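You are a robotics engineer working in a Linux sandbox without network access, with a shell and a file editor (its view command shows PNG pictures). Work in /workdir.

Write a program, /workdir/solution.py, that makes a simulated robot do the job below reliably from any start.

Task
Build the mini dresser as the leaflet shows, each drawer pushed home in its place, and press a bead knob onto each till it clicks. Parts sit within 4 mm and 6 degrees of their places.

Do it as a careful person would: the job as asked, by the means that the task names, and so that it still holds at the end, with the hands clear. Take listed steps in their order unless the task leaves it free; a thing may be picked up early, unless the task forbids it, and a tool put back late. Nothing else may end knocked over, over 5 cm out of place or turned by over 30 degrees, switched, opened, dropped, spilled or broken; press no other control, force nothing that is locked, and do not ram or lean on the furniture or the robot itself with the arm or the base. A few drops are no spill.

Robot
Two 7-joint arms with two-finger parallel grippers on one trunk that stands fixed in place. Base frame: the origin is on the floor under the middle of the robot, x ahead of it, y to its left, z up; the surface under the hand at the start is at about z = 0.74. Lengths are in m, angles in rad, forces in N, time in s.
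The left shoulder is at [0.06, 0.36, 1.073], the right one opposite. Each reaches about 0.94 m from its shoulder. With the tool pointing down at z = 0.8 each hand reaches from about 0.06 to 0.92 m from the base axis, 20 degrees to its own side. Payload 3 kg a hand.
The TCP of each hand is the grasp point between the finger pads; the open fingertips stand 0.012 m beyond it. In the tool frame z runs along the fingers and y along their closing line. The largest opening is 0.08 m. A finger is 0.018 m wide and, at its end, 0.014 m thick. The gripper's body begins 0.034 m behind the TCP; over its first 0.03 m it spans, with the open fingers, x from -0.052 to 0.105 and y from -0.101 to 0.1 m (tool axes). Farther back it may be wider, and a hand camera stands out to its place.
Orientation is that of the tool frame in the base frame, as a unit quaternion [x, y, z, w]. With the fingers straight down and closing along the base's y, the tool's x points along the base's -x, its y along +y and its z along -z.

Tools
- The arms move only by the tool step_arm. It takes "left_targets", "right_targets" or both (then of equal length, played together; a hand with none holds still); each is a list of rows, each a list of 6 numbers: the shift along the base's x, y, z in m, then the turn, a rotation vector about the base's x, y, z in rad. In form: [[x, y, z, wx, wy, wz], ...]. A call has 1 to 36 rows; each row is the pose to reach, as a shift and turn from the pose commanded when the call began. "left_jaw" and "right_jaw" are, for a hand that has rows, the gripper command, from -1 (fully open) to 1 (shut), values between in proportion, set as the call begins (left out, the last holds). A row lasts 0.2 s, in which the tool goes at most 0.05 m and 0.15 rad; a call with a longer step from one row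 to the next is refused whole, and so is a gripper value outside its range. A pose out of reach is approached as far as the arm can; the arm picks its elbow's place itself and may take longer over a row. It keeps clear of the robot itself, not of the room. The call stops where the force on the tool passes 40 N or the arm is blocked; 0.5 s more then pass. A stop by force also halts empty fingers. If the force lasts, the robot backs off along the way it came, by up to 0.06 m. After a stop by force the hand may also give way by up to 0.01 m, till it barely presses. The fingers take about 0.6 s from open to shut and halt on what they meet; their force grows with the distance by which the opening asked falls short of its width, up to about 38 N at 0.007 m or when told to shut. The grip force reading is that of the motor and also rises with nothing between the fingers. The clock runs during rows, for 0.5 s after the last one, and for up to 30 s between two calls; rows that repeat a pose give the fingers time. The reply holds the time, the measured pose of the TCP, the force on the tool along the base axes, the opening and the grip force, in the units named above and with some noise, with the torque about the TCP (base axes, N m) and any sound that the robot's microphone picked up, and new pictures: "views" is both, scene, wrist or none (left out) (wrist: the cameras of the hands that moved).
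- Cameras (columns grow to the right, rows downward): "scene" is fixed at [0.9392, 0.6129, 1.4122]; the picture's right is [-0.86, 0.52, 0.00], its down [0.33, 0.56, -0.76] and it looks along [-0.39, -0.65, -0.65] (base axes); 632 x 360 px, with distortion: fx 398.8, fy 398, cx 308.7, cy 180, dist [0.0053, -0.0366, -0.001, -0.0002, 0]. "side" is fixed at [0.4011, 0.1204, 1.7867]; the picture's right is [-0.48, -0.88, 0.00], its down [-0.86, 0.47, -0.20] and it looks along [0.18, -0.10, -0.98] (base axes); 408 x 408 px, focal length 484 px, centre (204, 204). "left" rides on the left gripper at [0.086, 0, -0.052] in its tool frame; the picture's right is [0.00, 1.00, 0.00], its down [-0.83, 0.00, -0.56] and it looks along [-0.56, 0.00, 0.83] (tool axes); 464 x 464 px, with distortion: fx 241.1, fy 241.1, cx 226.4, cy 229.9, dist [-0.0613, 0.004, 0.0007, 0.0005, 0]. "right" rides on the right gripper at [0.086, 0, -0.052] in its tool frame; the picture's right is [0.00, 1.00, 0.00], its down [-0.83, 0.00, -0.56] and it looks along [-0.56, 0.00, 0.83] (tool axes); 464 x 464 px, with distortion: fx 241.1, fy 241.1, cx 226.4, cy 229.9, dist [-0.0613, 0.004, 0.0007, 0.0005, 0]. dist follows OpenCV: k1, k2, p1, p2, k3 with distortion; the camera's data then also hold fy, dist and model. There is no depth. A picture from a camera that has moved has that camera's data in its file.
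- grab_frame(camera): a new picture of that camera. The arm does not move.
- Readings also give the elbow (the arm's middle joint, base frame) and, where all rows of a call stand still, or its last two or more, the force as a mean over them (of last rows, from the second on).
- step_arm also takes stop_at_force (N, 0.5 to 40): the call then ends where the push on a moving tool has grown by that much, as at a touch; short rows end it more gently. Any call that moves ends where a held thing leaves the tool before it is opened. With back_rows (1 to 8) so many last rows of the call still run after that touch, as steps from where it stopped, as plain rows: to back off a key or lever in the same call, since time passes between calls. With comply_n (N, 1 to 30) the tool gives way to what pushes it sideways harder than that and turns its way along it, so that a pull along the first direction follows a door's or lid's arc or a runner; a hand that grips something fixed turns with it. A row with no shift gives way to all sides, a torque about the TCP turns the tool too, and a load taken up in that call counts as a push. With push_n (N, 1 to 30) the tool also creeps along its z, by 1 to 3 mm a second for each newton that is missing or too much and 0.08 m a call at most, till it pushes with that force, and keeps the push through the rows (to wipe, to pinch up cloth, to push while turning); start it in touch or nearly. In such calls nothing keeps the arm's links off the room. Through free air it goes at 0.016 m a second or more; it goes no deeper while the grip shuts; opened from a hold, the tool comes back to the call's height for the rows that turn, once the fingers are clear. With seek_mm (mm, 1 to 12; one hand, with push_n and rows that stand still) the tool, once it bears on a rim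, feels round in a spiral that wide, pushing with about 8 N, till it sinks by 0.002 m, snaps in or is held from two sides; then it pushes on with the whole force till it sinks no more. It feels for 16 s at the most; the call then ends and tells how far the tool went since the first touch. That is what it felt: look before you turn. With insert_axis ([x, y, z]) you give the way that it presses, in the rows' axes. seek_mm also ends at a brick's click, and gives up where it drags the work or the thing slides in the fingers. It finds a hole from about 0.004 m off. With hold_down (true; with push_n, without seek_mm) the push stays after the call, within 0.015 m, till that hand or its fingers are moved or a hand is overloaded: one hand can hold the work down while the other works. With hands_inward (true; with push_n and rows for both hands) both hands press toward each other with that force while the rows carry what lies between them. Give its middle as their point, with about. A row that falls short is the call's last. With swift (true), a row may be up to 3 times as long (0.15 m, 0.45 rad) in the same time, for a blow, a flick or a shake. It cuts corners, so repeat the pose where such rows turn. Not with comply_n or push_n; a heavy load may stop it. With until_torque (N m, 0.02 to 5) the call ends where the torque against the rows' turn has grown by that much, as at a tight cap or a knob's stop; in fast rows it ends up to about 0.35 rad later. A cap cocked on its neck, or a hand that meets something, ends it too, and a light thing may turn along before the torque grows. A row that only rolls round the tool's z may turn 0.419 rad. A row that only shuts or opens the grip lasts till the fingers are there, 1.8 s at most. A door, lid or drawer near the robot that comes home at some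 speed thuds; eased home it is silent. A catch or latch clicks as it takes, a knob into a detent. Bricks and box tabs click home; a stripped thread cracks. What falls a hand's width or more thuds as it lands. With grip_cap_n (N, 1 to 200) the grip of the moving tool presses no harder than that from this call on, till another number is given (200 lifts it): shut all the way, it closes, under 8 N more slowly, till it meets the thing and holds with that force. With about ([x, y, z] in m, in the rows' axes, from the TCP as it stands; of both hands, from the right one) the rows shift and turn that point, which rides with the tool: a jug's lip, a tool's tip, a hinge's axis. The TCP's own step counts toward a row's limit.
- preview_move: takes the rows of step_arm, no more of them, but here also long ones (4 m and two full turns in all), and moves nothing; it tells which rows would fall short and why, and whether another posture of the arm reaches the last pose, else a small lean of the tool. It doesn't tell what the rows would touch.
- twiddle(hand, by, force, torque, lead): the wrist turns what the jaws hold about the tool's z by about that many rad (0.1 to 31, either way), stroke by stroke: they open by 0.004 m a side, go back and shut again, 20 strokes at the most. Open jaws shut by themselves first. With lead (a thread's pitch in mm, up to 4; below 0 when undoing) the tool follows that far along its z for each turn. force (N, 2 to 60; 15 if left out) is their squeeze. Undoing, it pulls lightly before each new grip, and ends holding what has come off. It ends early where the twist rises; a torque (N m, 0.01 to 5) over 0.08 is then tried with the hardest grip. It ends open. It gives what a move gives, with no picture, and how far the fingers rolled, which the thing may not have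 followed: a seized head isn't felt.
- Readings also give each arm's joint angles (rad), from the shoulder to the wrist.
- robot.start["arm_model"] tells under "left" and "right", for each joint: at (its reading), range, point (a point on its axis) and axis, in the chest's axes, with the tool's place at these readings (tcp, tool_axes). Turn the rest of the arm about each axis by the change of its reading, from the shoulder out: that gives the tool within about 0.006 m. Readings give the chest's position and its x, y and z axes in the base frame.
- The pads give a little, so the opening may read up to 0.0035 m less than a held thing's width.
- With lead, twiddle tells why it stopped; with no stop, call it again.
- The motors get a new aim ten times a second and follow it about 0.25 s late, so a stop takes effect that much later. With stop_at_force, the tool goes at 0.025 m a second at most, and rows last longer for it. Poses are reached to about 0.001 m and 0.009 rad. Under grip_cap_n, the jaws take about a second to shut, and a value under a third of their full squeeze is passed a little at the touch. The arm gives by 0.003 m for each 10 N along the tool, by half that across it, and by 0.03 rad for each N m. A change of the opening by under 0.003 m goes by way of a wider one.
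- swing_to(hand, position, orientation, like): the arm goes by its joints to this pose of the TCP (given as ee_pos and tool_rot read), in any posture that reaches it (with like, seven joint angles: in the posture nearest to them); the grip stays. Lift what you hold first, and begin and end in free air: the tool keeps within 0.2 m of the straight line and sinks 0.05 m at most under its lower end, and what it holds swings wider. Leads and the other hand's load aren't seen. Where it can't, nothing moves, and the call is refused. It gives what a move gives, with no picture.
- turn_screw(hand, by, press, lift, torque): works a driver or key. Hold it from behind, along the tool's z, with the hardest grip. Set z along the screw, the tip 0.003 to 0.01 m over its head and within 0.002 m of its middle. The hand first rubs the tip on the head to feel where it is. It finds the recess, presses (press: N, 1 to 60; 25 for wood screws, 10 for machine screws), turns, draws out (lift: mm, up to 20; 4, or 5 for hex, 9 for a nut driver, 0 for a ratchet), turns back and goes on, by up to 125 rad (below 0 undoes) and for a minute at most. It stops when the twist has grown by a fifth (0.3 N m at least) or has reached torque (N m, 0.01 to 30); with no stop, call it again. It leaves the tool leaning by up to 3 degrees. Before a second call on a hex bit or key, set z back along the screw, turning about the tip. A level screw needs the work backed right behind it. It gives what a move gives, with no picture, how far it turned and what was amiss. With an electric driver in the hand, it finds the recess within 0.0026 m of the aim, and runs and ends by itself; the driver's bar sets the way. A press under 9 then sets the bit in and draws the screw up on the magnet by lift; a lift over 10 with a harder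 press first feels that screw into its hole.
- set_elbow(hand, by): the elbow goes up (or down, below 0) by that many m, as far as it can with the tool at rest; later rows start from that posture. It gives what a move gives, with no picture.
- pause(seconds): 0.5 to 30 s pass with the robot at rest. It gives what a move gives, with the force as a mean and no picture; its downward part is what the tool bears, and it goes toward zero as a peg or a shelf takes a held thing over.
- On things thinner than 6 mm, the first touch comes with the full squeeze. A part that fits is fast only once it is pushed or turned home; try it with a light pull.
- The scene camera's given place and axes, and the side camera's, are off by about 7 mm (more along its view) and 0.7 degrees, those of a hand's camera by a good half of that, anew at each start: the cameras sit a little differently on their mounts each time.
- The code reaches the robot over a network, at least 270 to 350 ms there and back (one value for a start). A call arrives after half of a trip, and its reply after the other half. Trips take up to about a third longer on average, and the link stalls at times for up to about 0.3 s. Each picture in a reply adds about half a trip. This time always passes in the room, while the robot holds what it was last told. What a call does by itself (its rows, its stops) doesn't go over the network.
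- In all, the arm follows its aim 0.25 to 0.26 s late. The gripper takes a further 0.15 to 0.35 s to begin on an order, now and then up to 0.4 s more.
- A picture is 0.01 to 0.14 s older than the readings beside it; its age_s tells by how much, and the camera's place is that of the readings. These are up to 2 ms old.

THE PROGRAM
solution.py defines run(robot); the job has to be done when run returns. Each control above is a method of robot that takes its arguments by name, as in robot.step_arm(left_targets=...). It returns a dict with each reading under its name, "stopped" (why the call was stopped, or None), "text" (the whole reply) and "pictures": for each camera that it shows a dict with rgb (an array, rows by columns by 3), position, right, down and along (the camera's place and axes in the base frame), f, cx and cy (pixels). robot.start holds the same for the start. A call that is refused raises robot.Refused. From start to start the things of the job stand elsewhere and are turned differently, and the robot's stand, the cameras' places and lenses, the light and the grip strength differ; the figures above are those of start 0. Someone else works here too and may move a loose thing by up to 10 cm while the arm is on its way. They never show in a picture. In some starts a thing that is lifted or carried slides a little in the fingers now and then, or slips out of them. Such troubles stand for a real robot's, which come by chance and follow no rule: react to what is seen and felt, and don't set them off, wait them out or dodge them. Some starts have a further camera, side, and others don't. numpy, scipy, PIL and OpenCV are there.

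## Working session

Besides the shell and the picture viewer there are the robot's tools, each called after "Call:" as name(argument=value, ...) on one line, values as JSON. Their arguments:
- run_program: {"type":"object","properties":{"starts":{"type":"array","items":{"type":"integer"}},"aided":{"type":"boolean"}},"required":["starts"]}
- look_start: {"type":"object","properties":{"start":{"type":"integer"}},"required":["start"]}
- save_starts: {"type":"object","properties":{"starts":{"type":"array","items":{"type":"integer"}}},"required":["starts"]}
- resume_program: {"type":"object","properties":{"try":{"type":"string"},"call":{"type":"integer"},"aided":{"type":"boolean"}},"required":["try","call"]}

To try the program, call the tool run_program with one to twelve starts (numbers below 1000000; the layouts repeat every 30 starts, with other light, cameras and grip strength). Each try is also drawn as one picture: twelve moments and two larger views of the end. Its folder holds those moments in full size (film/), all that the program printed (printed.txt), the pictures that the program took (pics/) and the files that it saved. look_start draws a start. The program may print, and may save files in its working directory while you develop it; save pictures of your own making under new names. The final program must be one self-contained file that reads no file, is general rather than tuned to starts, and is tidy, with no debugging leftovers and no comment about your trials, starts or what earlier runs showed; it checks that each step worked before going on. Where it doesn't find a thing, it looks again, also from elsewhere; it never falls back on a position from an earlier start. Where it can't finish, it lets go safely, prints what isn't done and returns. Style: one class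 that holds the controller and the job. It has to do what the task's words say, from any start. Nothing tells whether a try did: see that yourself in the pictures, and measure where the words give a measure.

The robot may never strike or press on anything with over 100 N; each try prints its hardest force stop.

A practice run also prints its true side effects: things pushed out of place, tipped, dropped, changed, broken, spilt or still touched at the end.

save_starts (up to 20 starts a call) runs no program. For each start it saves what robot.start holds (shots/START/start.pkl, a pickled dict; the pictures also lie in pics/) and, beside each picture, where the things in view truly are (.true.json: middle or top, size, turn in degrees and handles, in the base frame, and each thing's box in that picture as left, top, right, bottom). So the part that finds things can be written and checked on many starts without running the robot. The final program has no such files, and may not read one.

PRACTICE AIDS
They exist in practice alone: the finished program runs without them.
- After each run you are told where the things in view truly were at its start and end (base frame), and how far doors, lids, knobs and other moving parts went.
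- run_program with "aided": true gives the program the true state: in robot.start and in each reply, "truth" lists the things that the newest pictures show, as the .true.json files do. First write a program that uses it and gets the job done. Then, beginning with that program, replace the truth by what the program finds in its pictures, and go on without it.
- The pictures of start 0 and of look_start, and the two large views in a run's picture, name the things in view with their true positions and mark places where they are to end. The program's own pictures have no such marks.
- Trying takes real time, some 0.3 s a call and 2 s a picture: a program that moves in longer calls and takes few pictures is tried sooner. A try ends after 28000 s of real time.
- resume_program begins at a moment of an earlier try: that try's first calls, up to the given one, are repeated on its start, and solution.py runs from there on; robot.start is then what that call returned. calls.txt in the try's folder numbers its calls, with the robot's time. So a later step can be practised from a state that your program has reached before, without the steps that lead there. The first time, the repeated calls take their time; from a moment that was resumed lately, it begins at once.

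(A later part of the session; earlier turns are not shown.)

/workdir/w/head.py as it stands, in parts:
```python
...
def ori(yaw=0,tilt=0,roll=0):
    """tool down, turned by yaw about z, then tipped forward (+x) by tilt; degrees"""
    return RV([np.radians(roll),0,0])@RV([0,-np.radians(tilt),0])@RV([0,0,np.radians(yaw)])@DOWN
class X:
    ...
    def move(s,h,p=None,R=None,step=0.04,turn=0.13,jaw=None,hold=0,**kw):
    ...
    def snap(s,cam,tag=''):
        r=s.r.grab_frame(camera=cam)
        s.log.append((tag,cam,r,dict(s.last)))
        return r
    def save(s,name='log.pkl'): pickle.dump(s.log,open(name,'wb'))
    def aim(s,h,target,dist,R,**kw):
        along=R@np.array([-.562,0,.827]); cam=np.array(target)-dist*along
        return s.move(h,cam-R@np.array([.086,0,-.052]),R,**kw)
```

View /workdir/w/a.png

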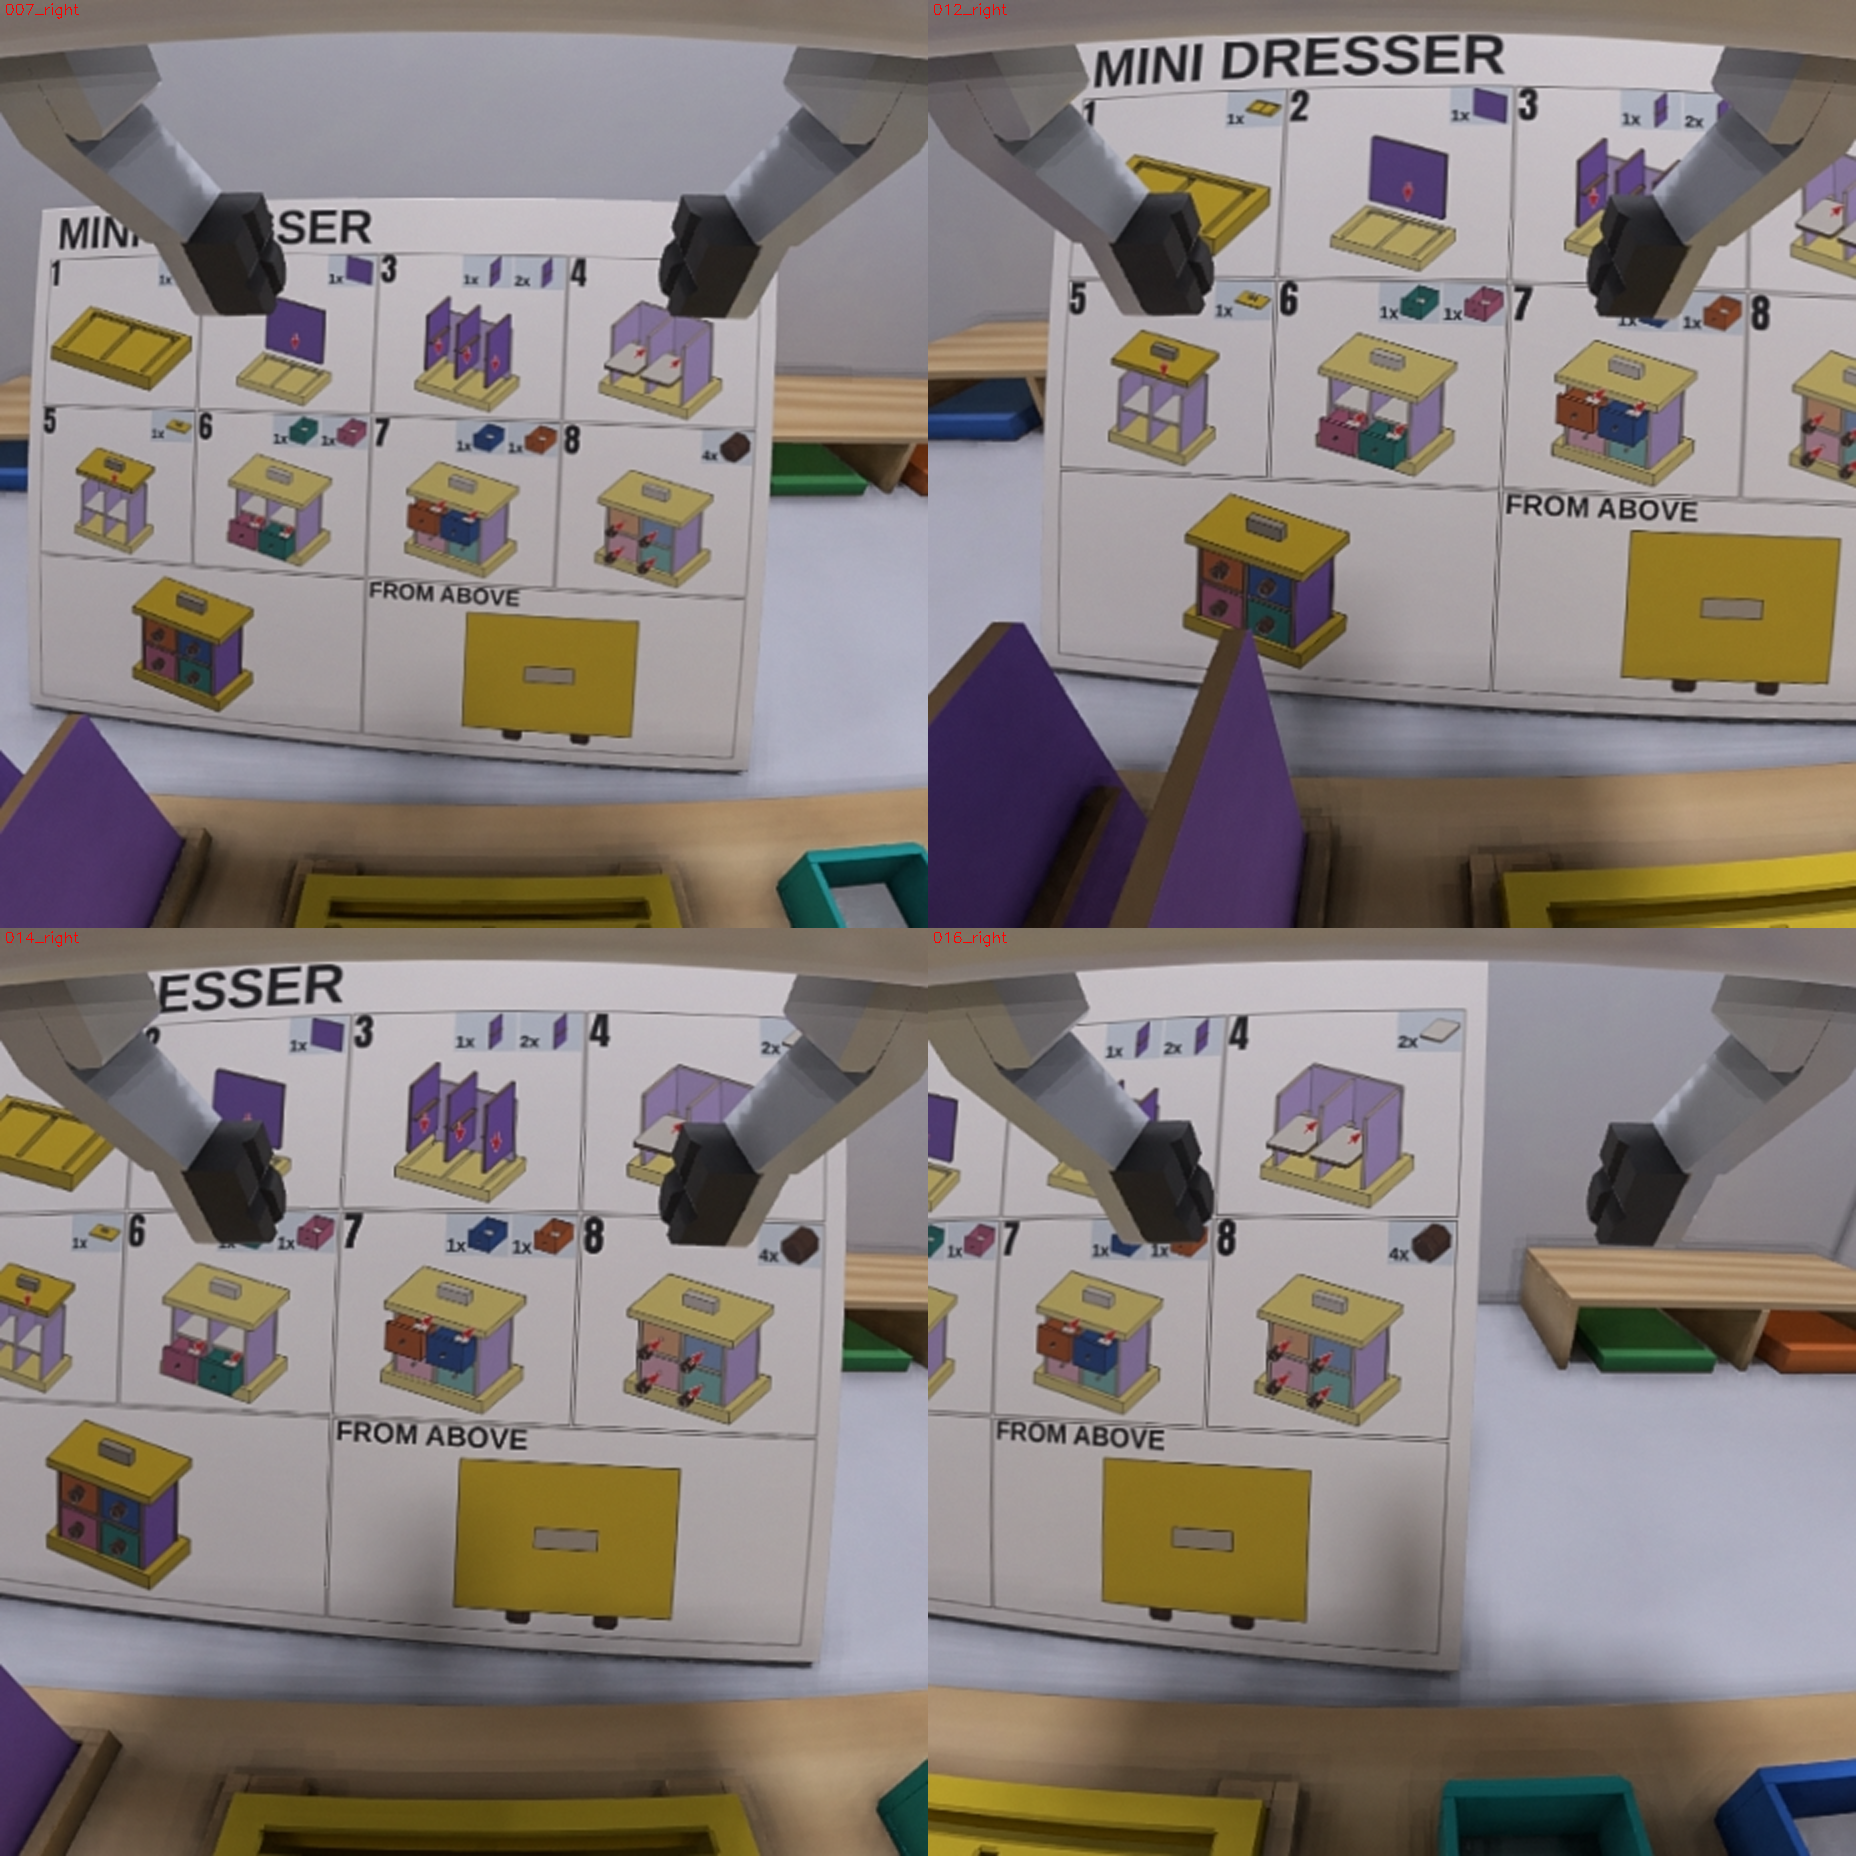

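View /workdir/w/b.png

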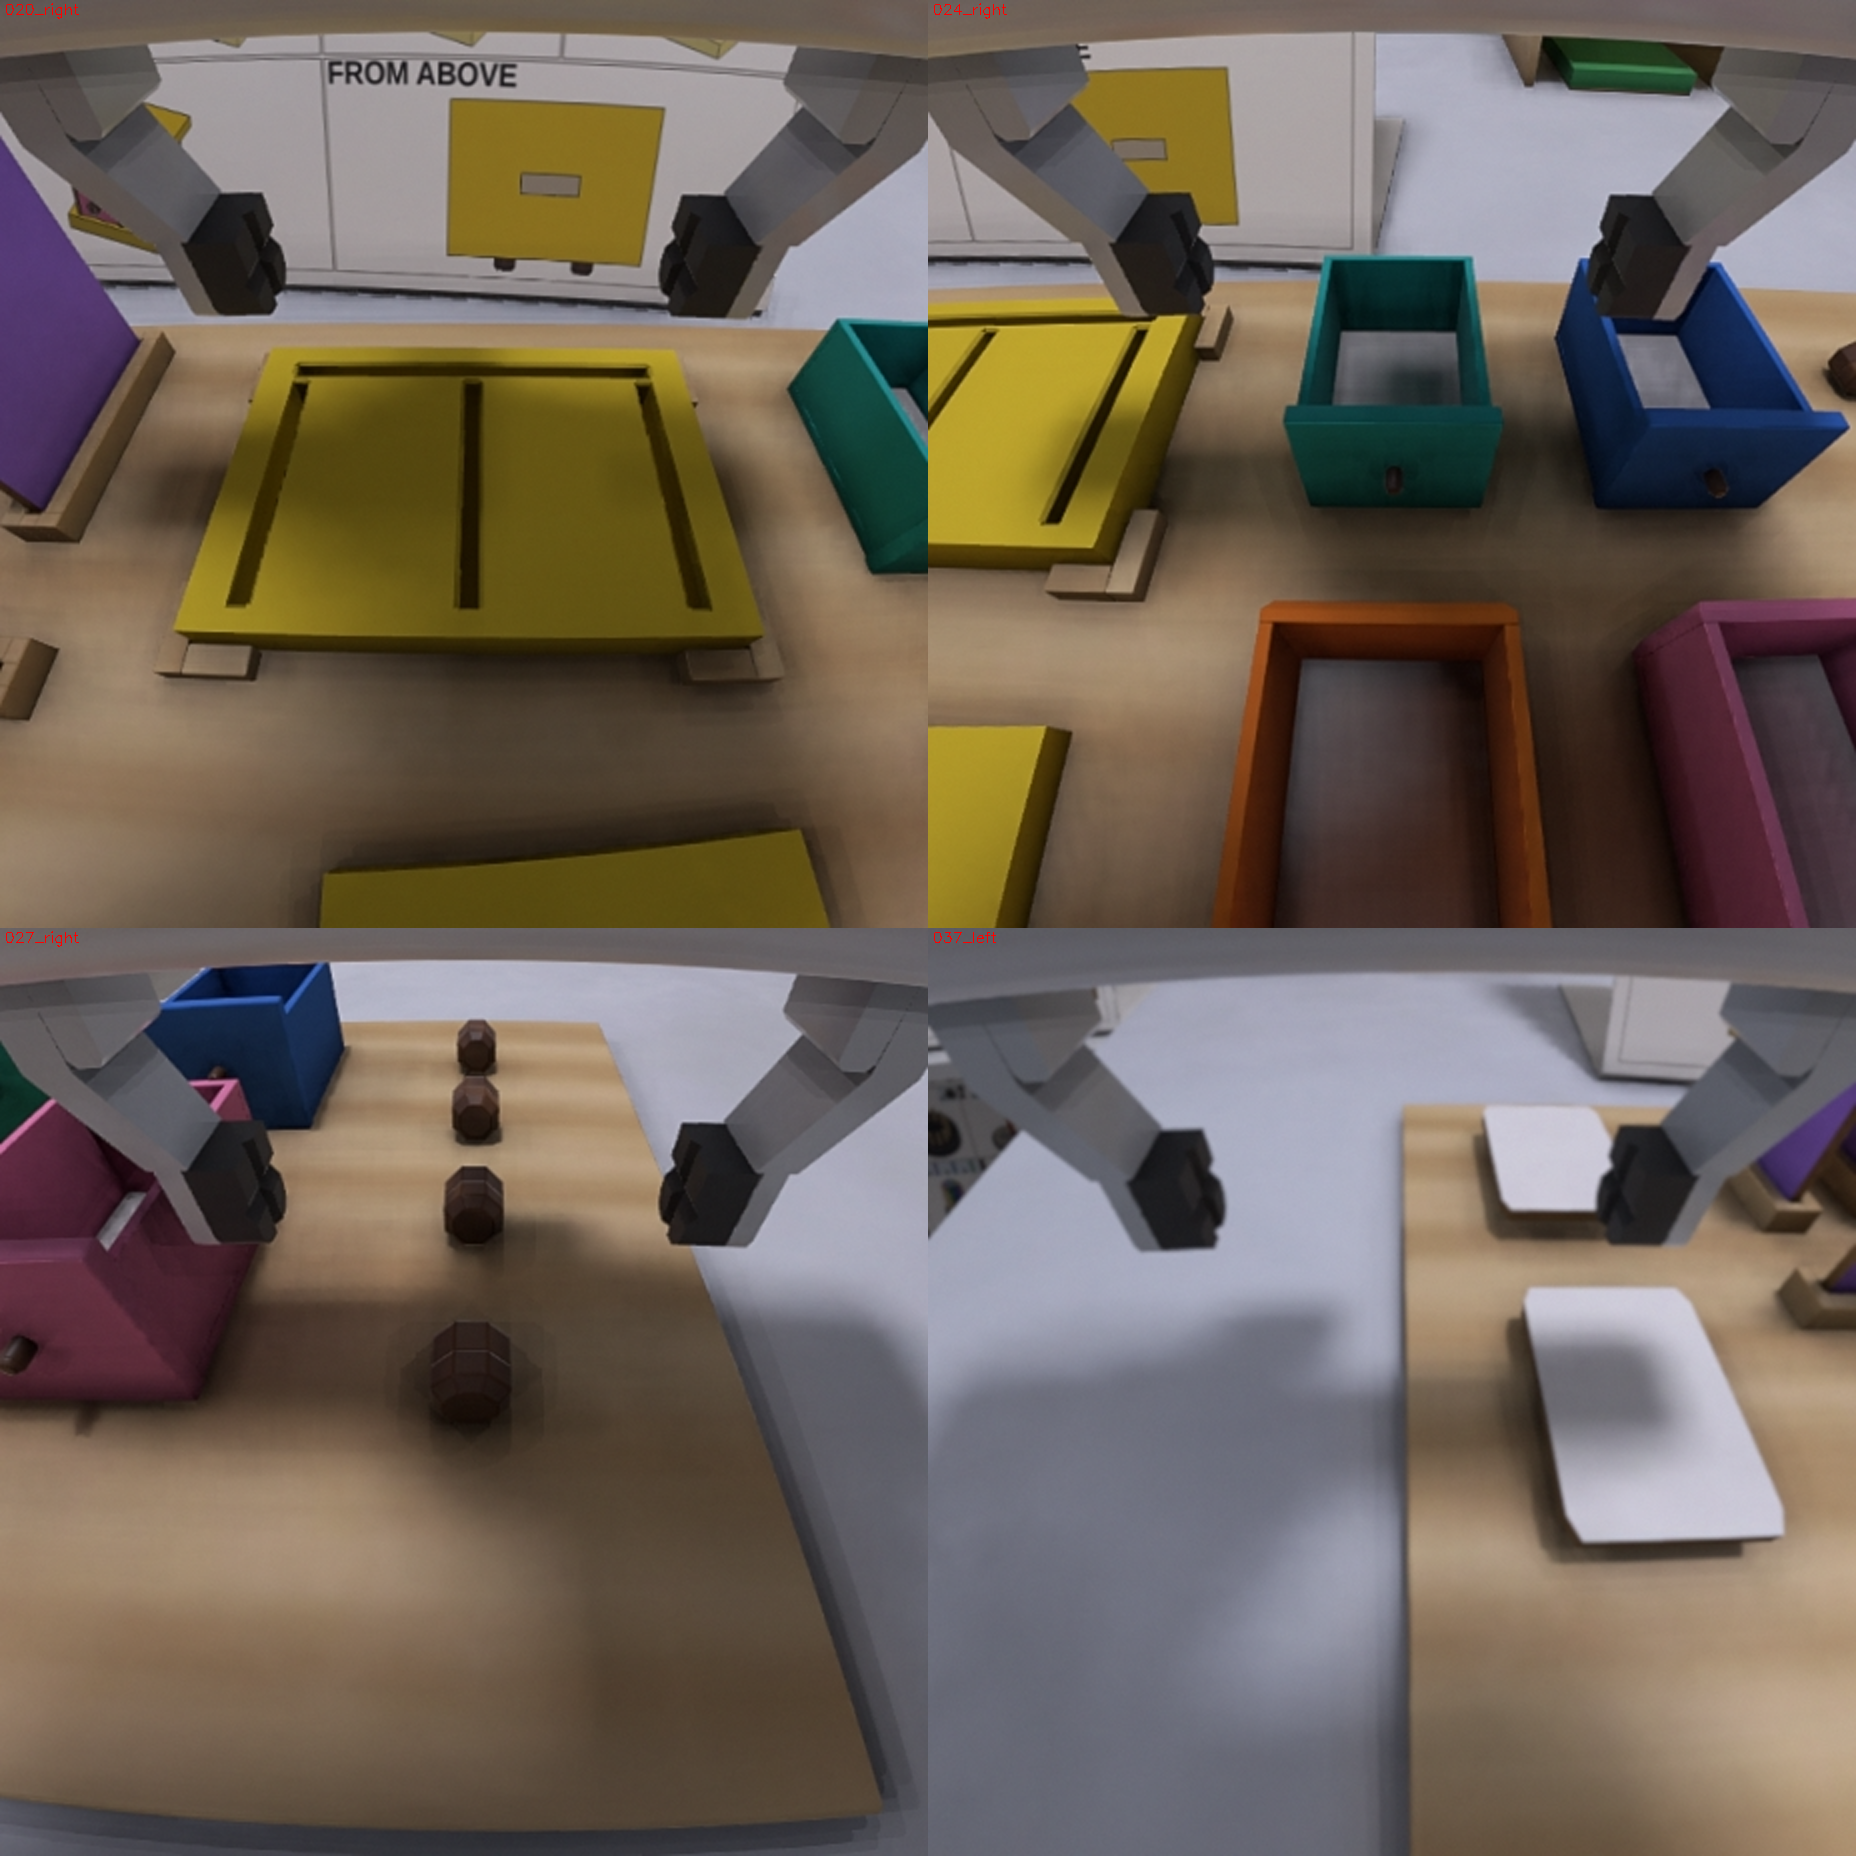

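View /workdir/w/c.png

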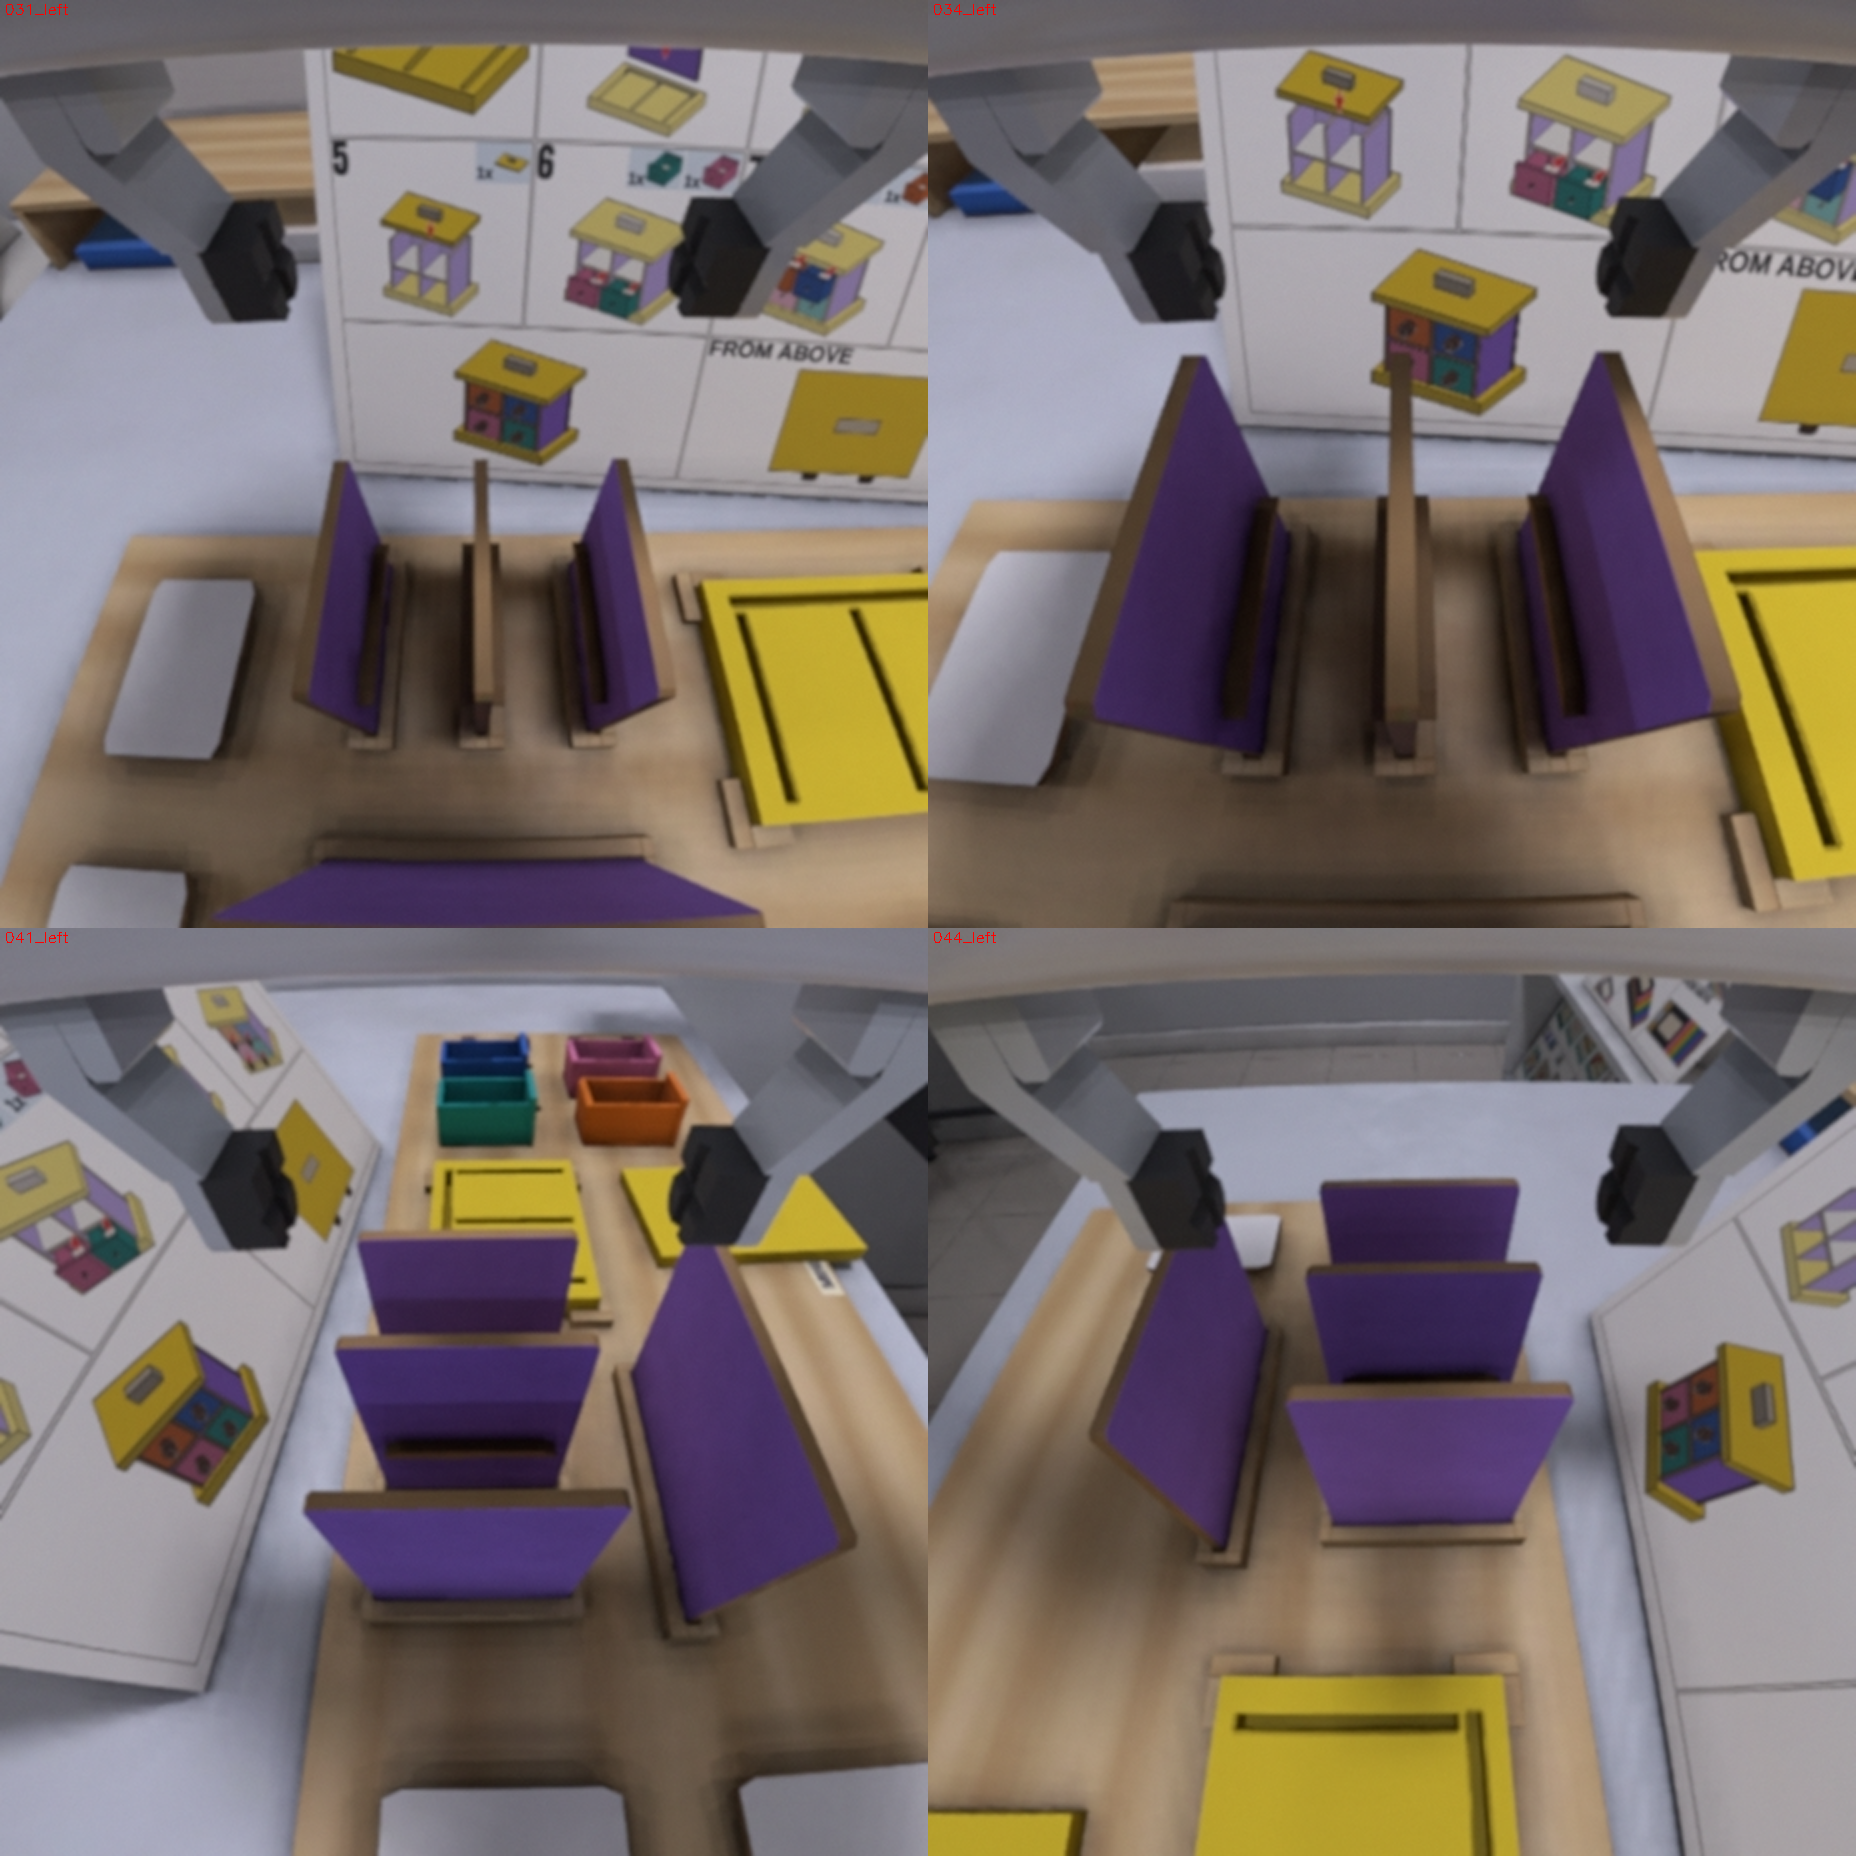

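```bash
cd /workdir; cat w/head.py > solution.py; cat >> solution.py <<'E'
def run(robot):
    x=X(robot)
    O=np.array([0.685,-0.005,0]); P=O+[0,0,0.766]
    x.move('left',[0.45,0.45,1.05])
    x.move('right',[0.62,-0.05,1.0])
    for yaw,tilt,d in[(0,0,0.2),(0,-25,0.16),(0,15,0.2),(60,0,0.2),(90,0,0.17),(150,20,0.2),(180,35,0.2),(180,50,0.17)]:
        x.aim('right',P,d,ori(yaw,tilt),hold=1); x.snap('right','cal')
    x.move('right',[0.6,-0.1,1.0])
    x.move('right',[0.5,-0.3,1.05],ori(90,0))
    x.move('left',[0.62,0.05,1.0])
    for yaw,tilt,d in[(0,0,0.2),(0,-25,0.16),(0,15,0.2),(-60,0,0.24),(60,0,0.2),(90,0,0.17)]:
        x.aim('left',P,d,ori(yaw,tilt),hold=1); x.snap('left','cal')
        x.move('left',[0.62,0.05,0.95])
    H=np.array([0.52,0.15,1.02])
    x.move('left',H,ori(0,0))
    x.aim('right',H+[-0.03,0,0.04],0.3,ori(90,0,50),hold=1); x.snap('right','hand')
    x.move('left',H,ori(90,0),hold=1); x.snap('right','hand')
    x.move('left',H,ori(45,0),hold=1); x.snap('right','hand')
    x.move('left',H,ori(-45,0),hold=1); x.snap('right','hand')
    x.move('left',H,ori(-90,0),hold=1); x.snap('right','hand')
    x.move('left',H,ori(0,0,-70),hold=1); x.snap('right','hand')
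    x.move('left',H,ori(0,0),hold=1)
    x.aim('right',H+[-0.03,0,0.02],0.23,ori(90,0,50),hold=1); x.snap('right','hand')
    x.move('left',H,ori(-90,0),hold=1,jaw=0.5)
    x.aim('right',H+[0,0,0.0],0.17,ori(90,0,50),hold=1); x.snap('right','hand')
    x.move('right',[0.5,-0.2,1.05])
    # middle panel
    x.move('left',O+[0.025,0.19,0.93],ori(0,0),jaw=0.3)
    x.move('left',O+[0.025,0.19,0.848],hold=1)
    x.move('left',jaw=1,hold=4); x.snap('left','held')
    x.move('left',O+[0.025,0.19,1.02]); x.snap('left','held')
    x.move('left',H,ori(90,0))
    x.aim('right',H+[0,0,-0.045],0.17,ori(90,0,50),hold=1); x.snap('right','panel')
    x.move('left',H,ori(45,0),hold=1); x.snap('right','panel')
    x.move('right',[0.52,-0.1,1.0])
    x.move('left',H,ori(0,0),hold=1)
    x.aim('right',H+[0,0,-0.045],0.2,ori(90,0,50),hold=1); x.snap('right','panel')
    x.move('right',[0.5,-0.2,1.05])
    x.move('left',O+[0.025,0.19,1.02],ori(0,0))
    x.move('left',O+[0.025,0.19,0.865],hold=1)
    x.move('left',O+[0.025,0.19,0.846],stop_at_force=6)
    x.move('left',jaw=0.3,hold=3)
    x.move('left',O+[0.025,0.19,0.98])
    # top
    x.move('left',[0.51,-0.033,0.9],ori(4,0),jaw=0)
    x.snap('left','top')
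    x.move('left',[0.51,-0.033,0.774],hold=1)
    x.move('left',jaw=1,hold=4); x.snap('left','held')
    x.move('left',[0.51,-0.033,0.95])
    x.move('left',H,ori(0,0))
    x.move('left',H,ori(0,0,-75),hold=1)
    x.aim('right',H,0.19,ori(90,0,50),hold=1); x.snap('right','top')
    x.move('left',H,ori(0,0,-45),hold=1); x.snap('right','top')
    x.move('left',H,ori(0,0,-10),hold=1); x.snap('right','top')
    x.move('right',[0.5,-0.25,1.05])
    x.move('left',[0.51,-0.033,0.95],ori(4,0))
    x.move('left',[0.51,-0.033,0.776]); x.move('left',jaw=-1,hold=3)
    x.move('left',[0.51,-0.033,0.95]);x.move('left',[0.45,0.45,1.05])
    # bead from behind
    x.move('right',[0.7,-0.34,0.95],ori(180,0))
    x.aim('right',[0.712,-0.34,0.756],0.115,ori(180,-25),hold=1); x.snap('right','bead')
    x.move('right',[0.7,-0.34,0.9],ori(180,0))
    x.aim('right',[0.693,-0.25,0.77],0.16,ori(180,-10),hold=1); x.snap('right','drawer')
    x.save()
E
```

```text
(no output)
```

Call:
run_program(starts=[0], aided=true)

```text
start 0: the program ran to its end; ended at 193 s after 106 calls; force stops 0; side effects: none; picture: runs/004_start0/film.png
truly, at the start (base frame, m): side panel middle [0.71, 0.232, 0.805], turned 0.0 degrees; middle panel middle [0.71, 0.185, 0.805], turned 0.0 degrees; side panel middle [0.71, 0.138, 0.805], turned -180.0 degrees; wide panel middle [0.62, 0.185, 0.805], turned -90.0 degrees; card shelf middle [0.7, 0.33, 0.759], turned -90.0 degrees; card shelf middle [0.575, 0.33, 0.759], turned -90.0 degrees; dresser top middle [0.51, -0.033, 0.761], turned -176.0 degrees; card drawer middle [0.568, -0.25, 0.769], turned -90.0 degrees; card drawer middle [0.693, -0.16, 0.769], turned -90.0 degrees; card drawer middle [0.568, -0.16, 0.769],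 turned -90.0 degrees; card drawer middle [0.693, -0.25, 0.769], turned -90.0 degrees; bead knob middle [0.712, -0.34, 0.756], turned -90.0 degrees; bead knob middle [0.652, -0.34, 0.756], turned -90.0 degrees; bead knob middle [0.592, -0.34, 0.756], turned -90.0 degrees; bead knob middle [0.532, -0.34, 0.756], turned -90.0 degrees; mini dresser board middle [0.615, -0.005, 0.75], turned -90.0 degrees
truly, at the end (base frame, m): side panel middle [0.71, 0.236, 0.805], turned 0.0 degrees; middle panel middle [0.713, 0.216, 0.813], turned 0.0 degrees; side panel middle [0.71, 0.138, 0.805], turned -180.0 degrees; wide panel middle [0.62, 0.185, 0.805], turned -90.0 degrees; card shelf middle [0.7, 0.33, 0.759], turned -90.0 degrees; card shelf middle [0.575, 0.33, 0.759], turned -90.0 degrees; dresser top middle [0.51, -0.032, 0.761], turned -176.0 degrees; card drawer middle [0.568, -0.25, 0.769], turned -90.0 degrees; card drawer middle [0.693, -0.16, 0.769], turned -90.0 degrees; card drawer middle [0.568, -0.16, 0.769], turned -90.0 degrees; card drawer middle [0.693, -0.25, 0.769], turned -90.0 degrees; bead knob middle [0.712, -0.34, 0.756], turned -90.0 degrees; bead knob middle [0.652, -0.34, 0.756], turned -90.0 degrees; bead knob middle [0.592, -0.34, 0.756], turned -90.0 degrees; bead knob middle [0.532, -0.34, 0.756], turned -90.0 degrees; grooved plinth middle [0.685, -0.005, 0.757], turned -90.0 degrees
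 as much as was asked; the commanded pose now lies on the row's line, as far along as the tool got
left -> [0.6984 0.1928 0.874 ] err mm [0. 0. 0.] deg [0. 0. 0.] F [0.6, 0.4, -0.2] w 0.0283 t 142.7 
left -> [0.71  0.185 0.98 ] err mm [-1.1 -1.  -0.2] deg [0.11 0.   0.  ] F [-0.4, 0.5, -1.2] w 0.0283 t 144.1 
left -> [ 0.51  -0.033  0.9  ] err mm [-2.8  0.2  1.5] deg [ 0.12 -0.23  0.13] F [-0.2, 0.2, -0.1] w 0.0402 t 146.6 
left -> [ 0.51  -0.033  0.774] err mm [-1.2 -0.2  0.1] deg [ 0.   -0.11  0.01] F [-0.1, -0.3, 0.1] w 0.0402 t 149.1 
left -> [ 0.51  -0.033  0.774] err mm [-1.2 -0.3  0.2] deg [ 0.   -0.11  0.01] F [-0.3, 1.0, -0.2] w 0.0132 t 151.3 
left -> [ 0.51  -0.033  0.95 ] err mm [-2.7 -0.7 -0.2] deg [ 0.12 -0.11 -0.1 ] F [0.3, -0.6, -0.6] w 0.0132 t 153.8 
left -> [0.52 0.15 1.02] err mm [-3.6  0.8  0.7] deg [ 0.11 -0.11  0.  ] F [-0.4, -0.6, -1.2] w 0.0132 t 155.9 
left -> [0.52 0.15 1.02] err mm [-1.3  0.  -0.3] deg [ 0.11  0.09 -0.07] F [0.3, -0.2, -1.3] w 0.0132 t 159.2 
right -> [0.52   0.0561 1.0717] err mm [-12.2  -0.8   9.7] deg [ 4.29 -0.07 -0.03] F [0.5, -0.1, -0.3] w 0.0799 t 162.5 
left -> [0.52 0.15 1.02] err mm [-1.6  0.  -0.5] deg [0.23 0.   0.  ] F [-0.6, 0.9, -0.5] w 0.0132 t 165.2 
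left -> [0.52 0.15 1.02] err mm [-1.6  0.1 -0.2] deg [ 0.13 -0.33  0.14] F [0.7, 0.3, -0.2] w 0.0132 t 167.8 
right -> [ 0.5  -0.25  1.05] err mm [-9.9 -2.1  7.6] deg [ 4.43 -0.22 -0.1 ] F [-0.4, 0.2, 0.3] w 0.0799 t 170.8 
left -> [ 0.51  -0.033  0.95 ] err mm [-3.7 -1.3  1.2] deg [-0.11 -0.    0.24] F [-0.4, 0.1, 0.0] w 0.0132 t 172.7 
left -> [ 0.51  -0.033  0.776] err mm [-1.1  1.4  0.2] deg [-0.34 -0.01  0.24] F [0.3, 1.2, -0.2] w 0.0132 t 174.6 
left -> [ 0.51  -0.033  0.776] err mm [-1.5  1.2  0. ] deg [-0.23 -0.01  0.24] F [0.2, 0.4, 0.0] w 0.0799 t 177.0 
left -> [ 0.51  -0.033  0.95 ] err mm [-4.1  0.7 -0.2] deg [-0.11 -0.    0.24] F [-0.1, -0.3, -0.2] w 0.0799 t 178.9 
left -> [0.45 0.45 1.05] err mm [ 0.9 -0.8  0. ] deg [-0.23 -0.01  0.01] F [0.4, -0.4, -0.2] w 0.0799 t 182.4 
right -> [ 0.7  -0.34  0.95] err mm [-9.4 -0.9  9.7] deg [0.34 4.36 0.23] F [-0.4, 0.0, 0.2] w 0.0799 t 186.1 
right -> [ 0.7108 -0.34    0.8041] err mm [-11.3  -1.5   8.8] deg [0.25 4.55 0.06] F [-0.4, -0.7, -0.1] w 0.0799 t 187.9 
right -> [ 0.7  -0.34  0.9 ] err mm [-12.5  -1.1   7.8] deg [0.23 4.36 0.  ] F [0.5, -0.4, -1.6] w 0.0799 t 190.2 
right -> [ 0.7108 -0.25    0.8484] err mm [-12.7  -0.5   8.7] deg [0.24 4.36 0.09] F [0.0, -0.2, -0.5] w 0.0799 t 191.8
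```

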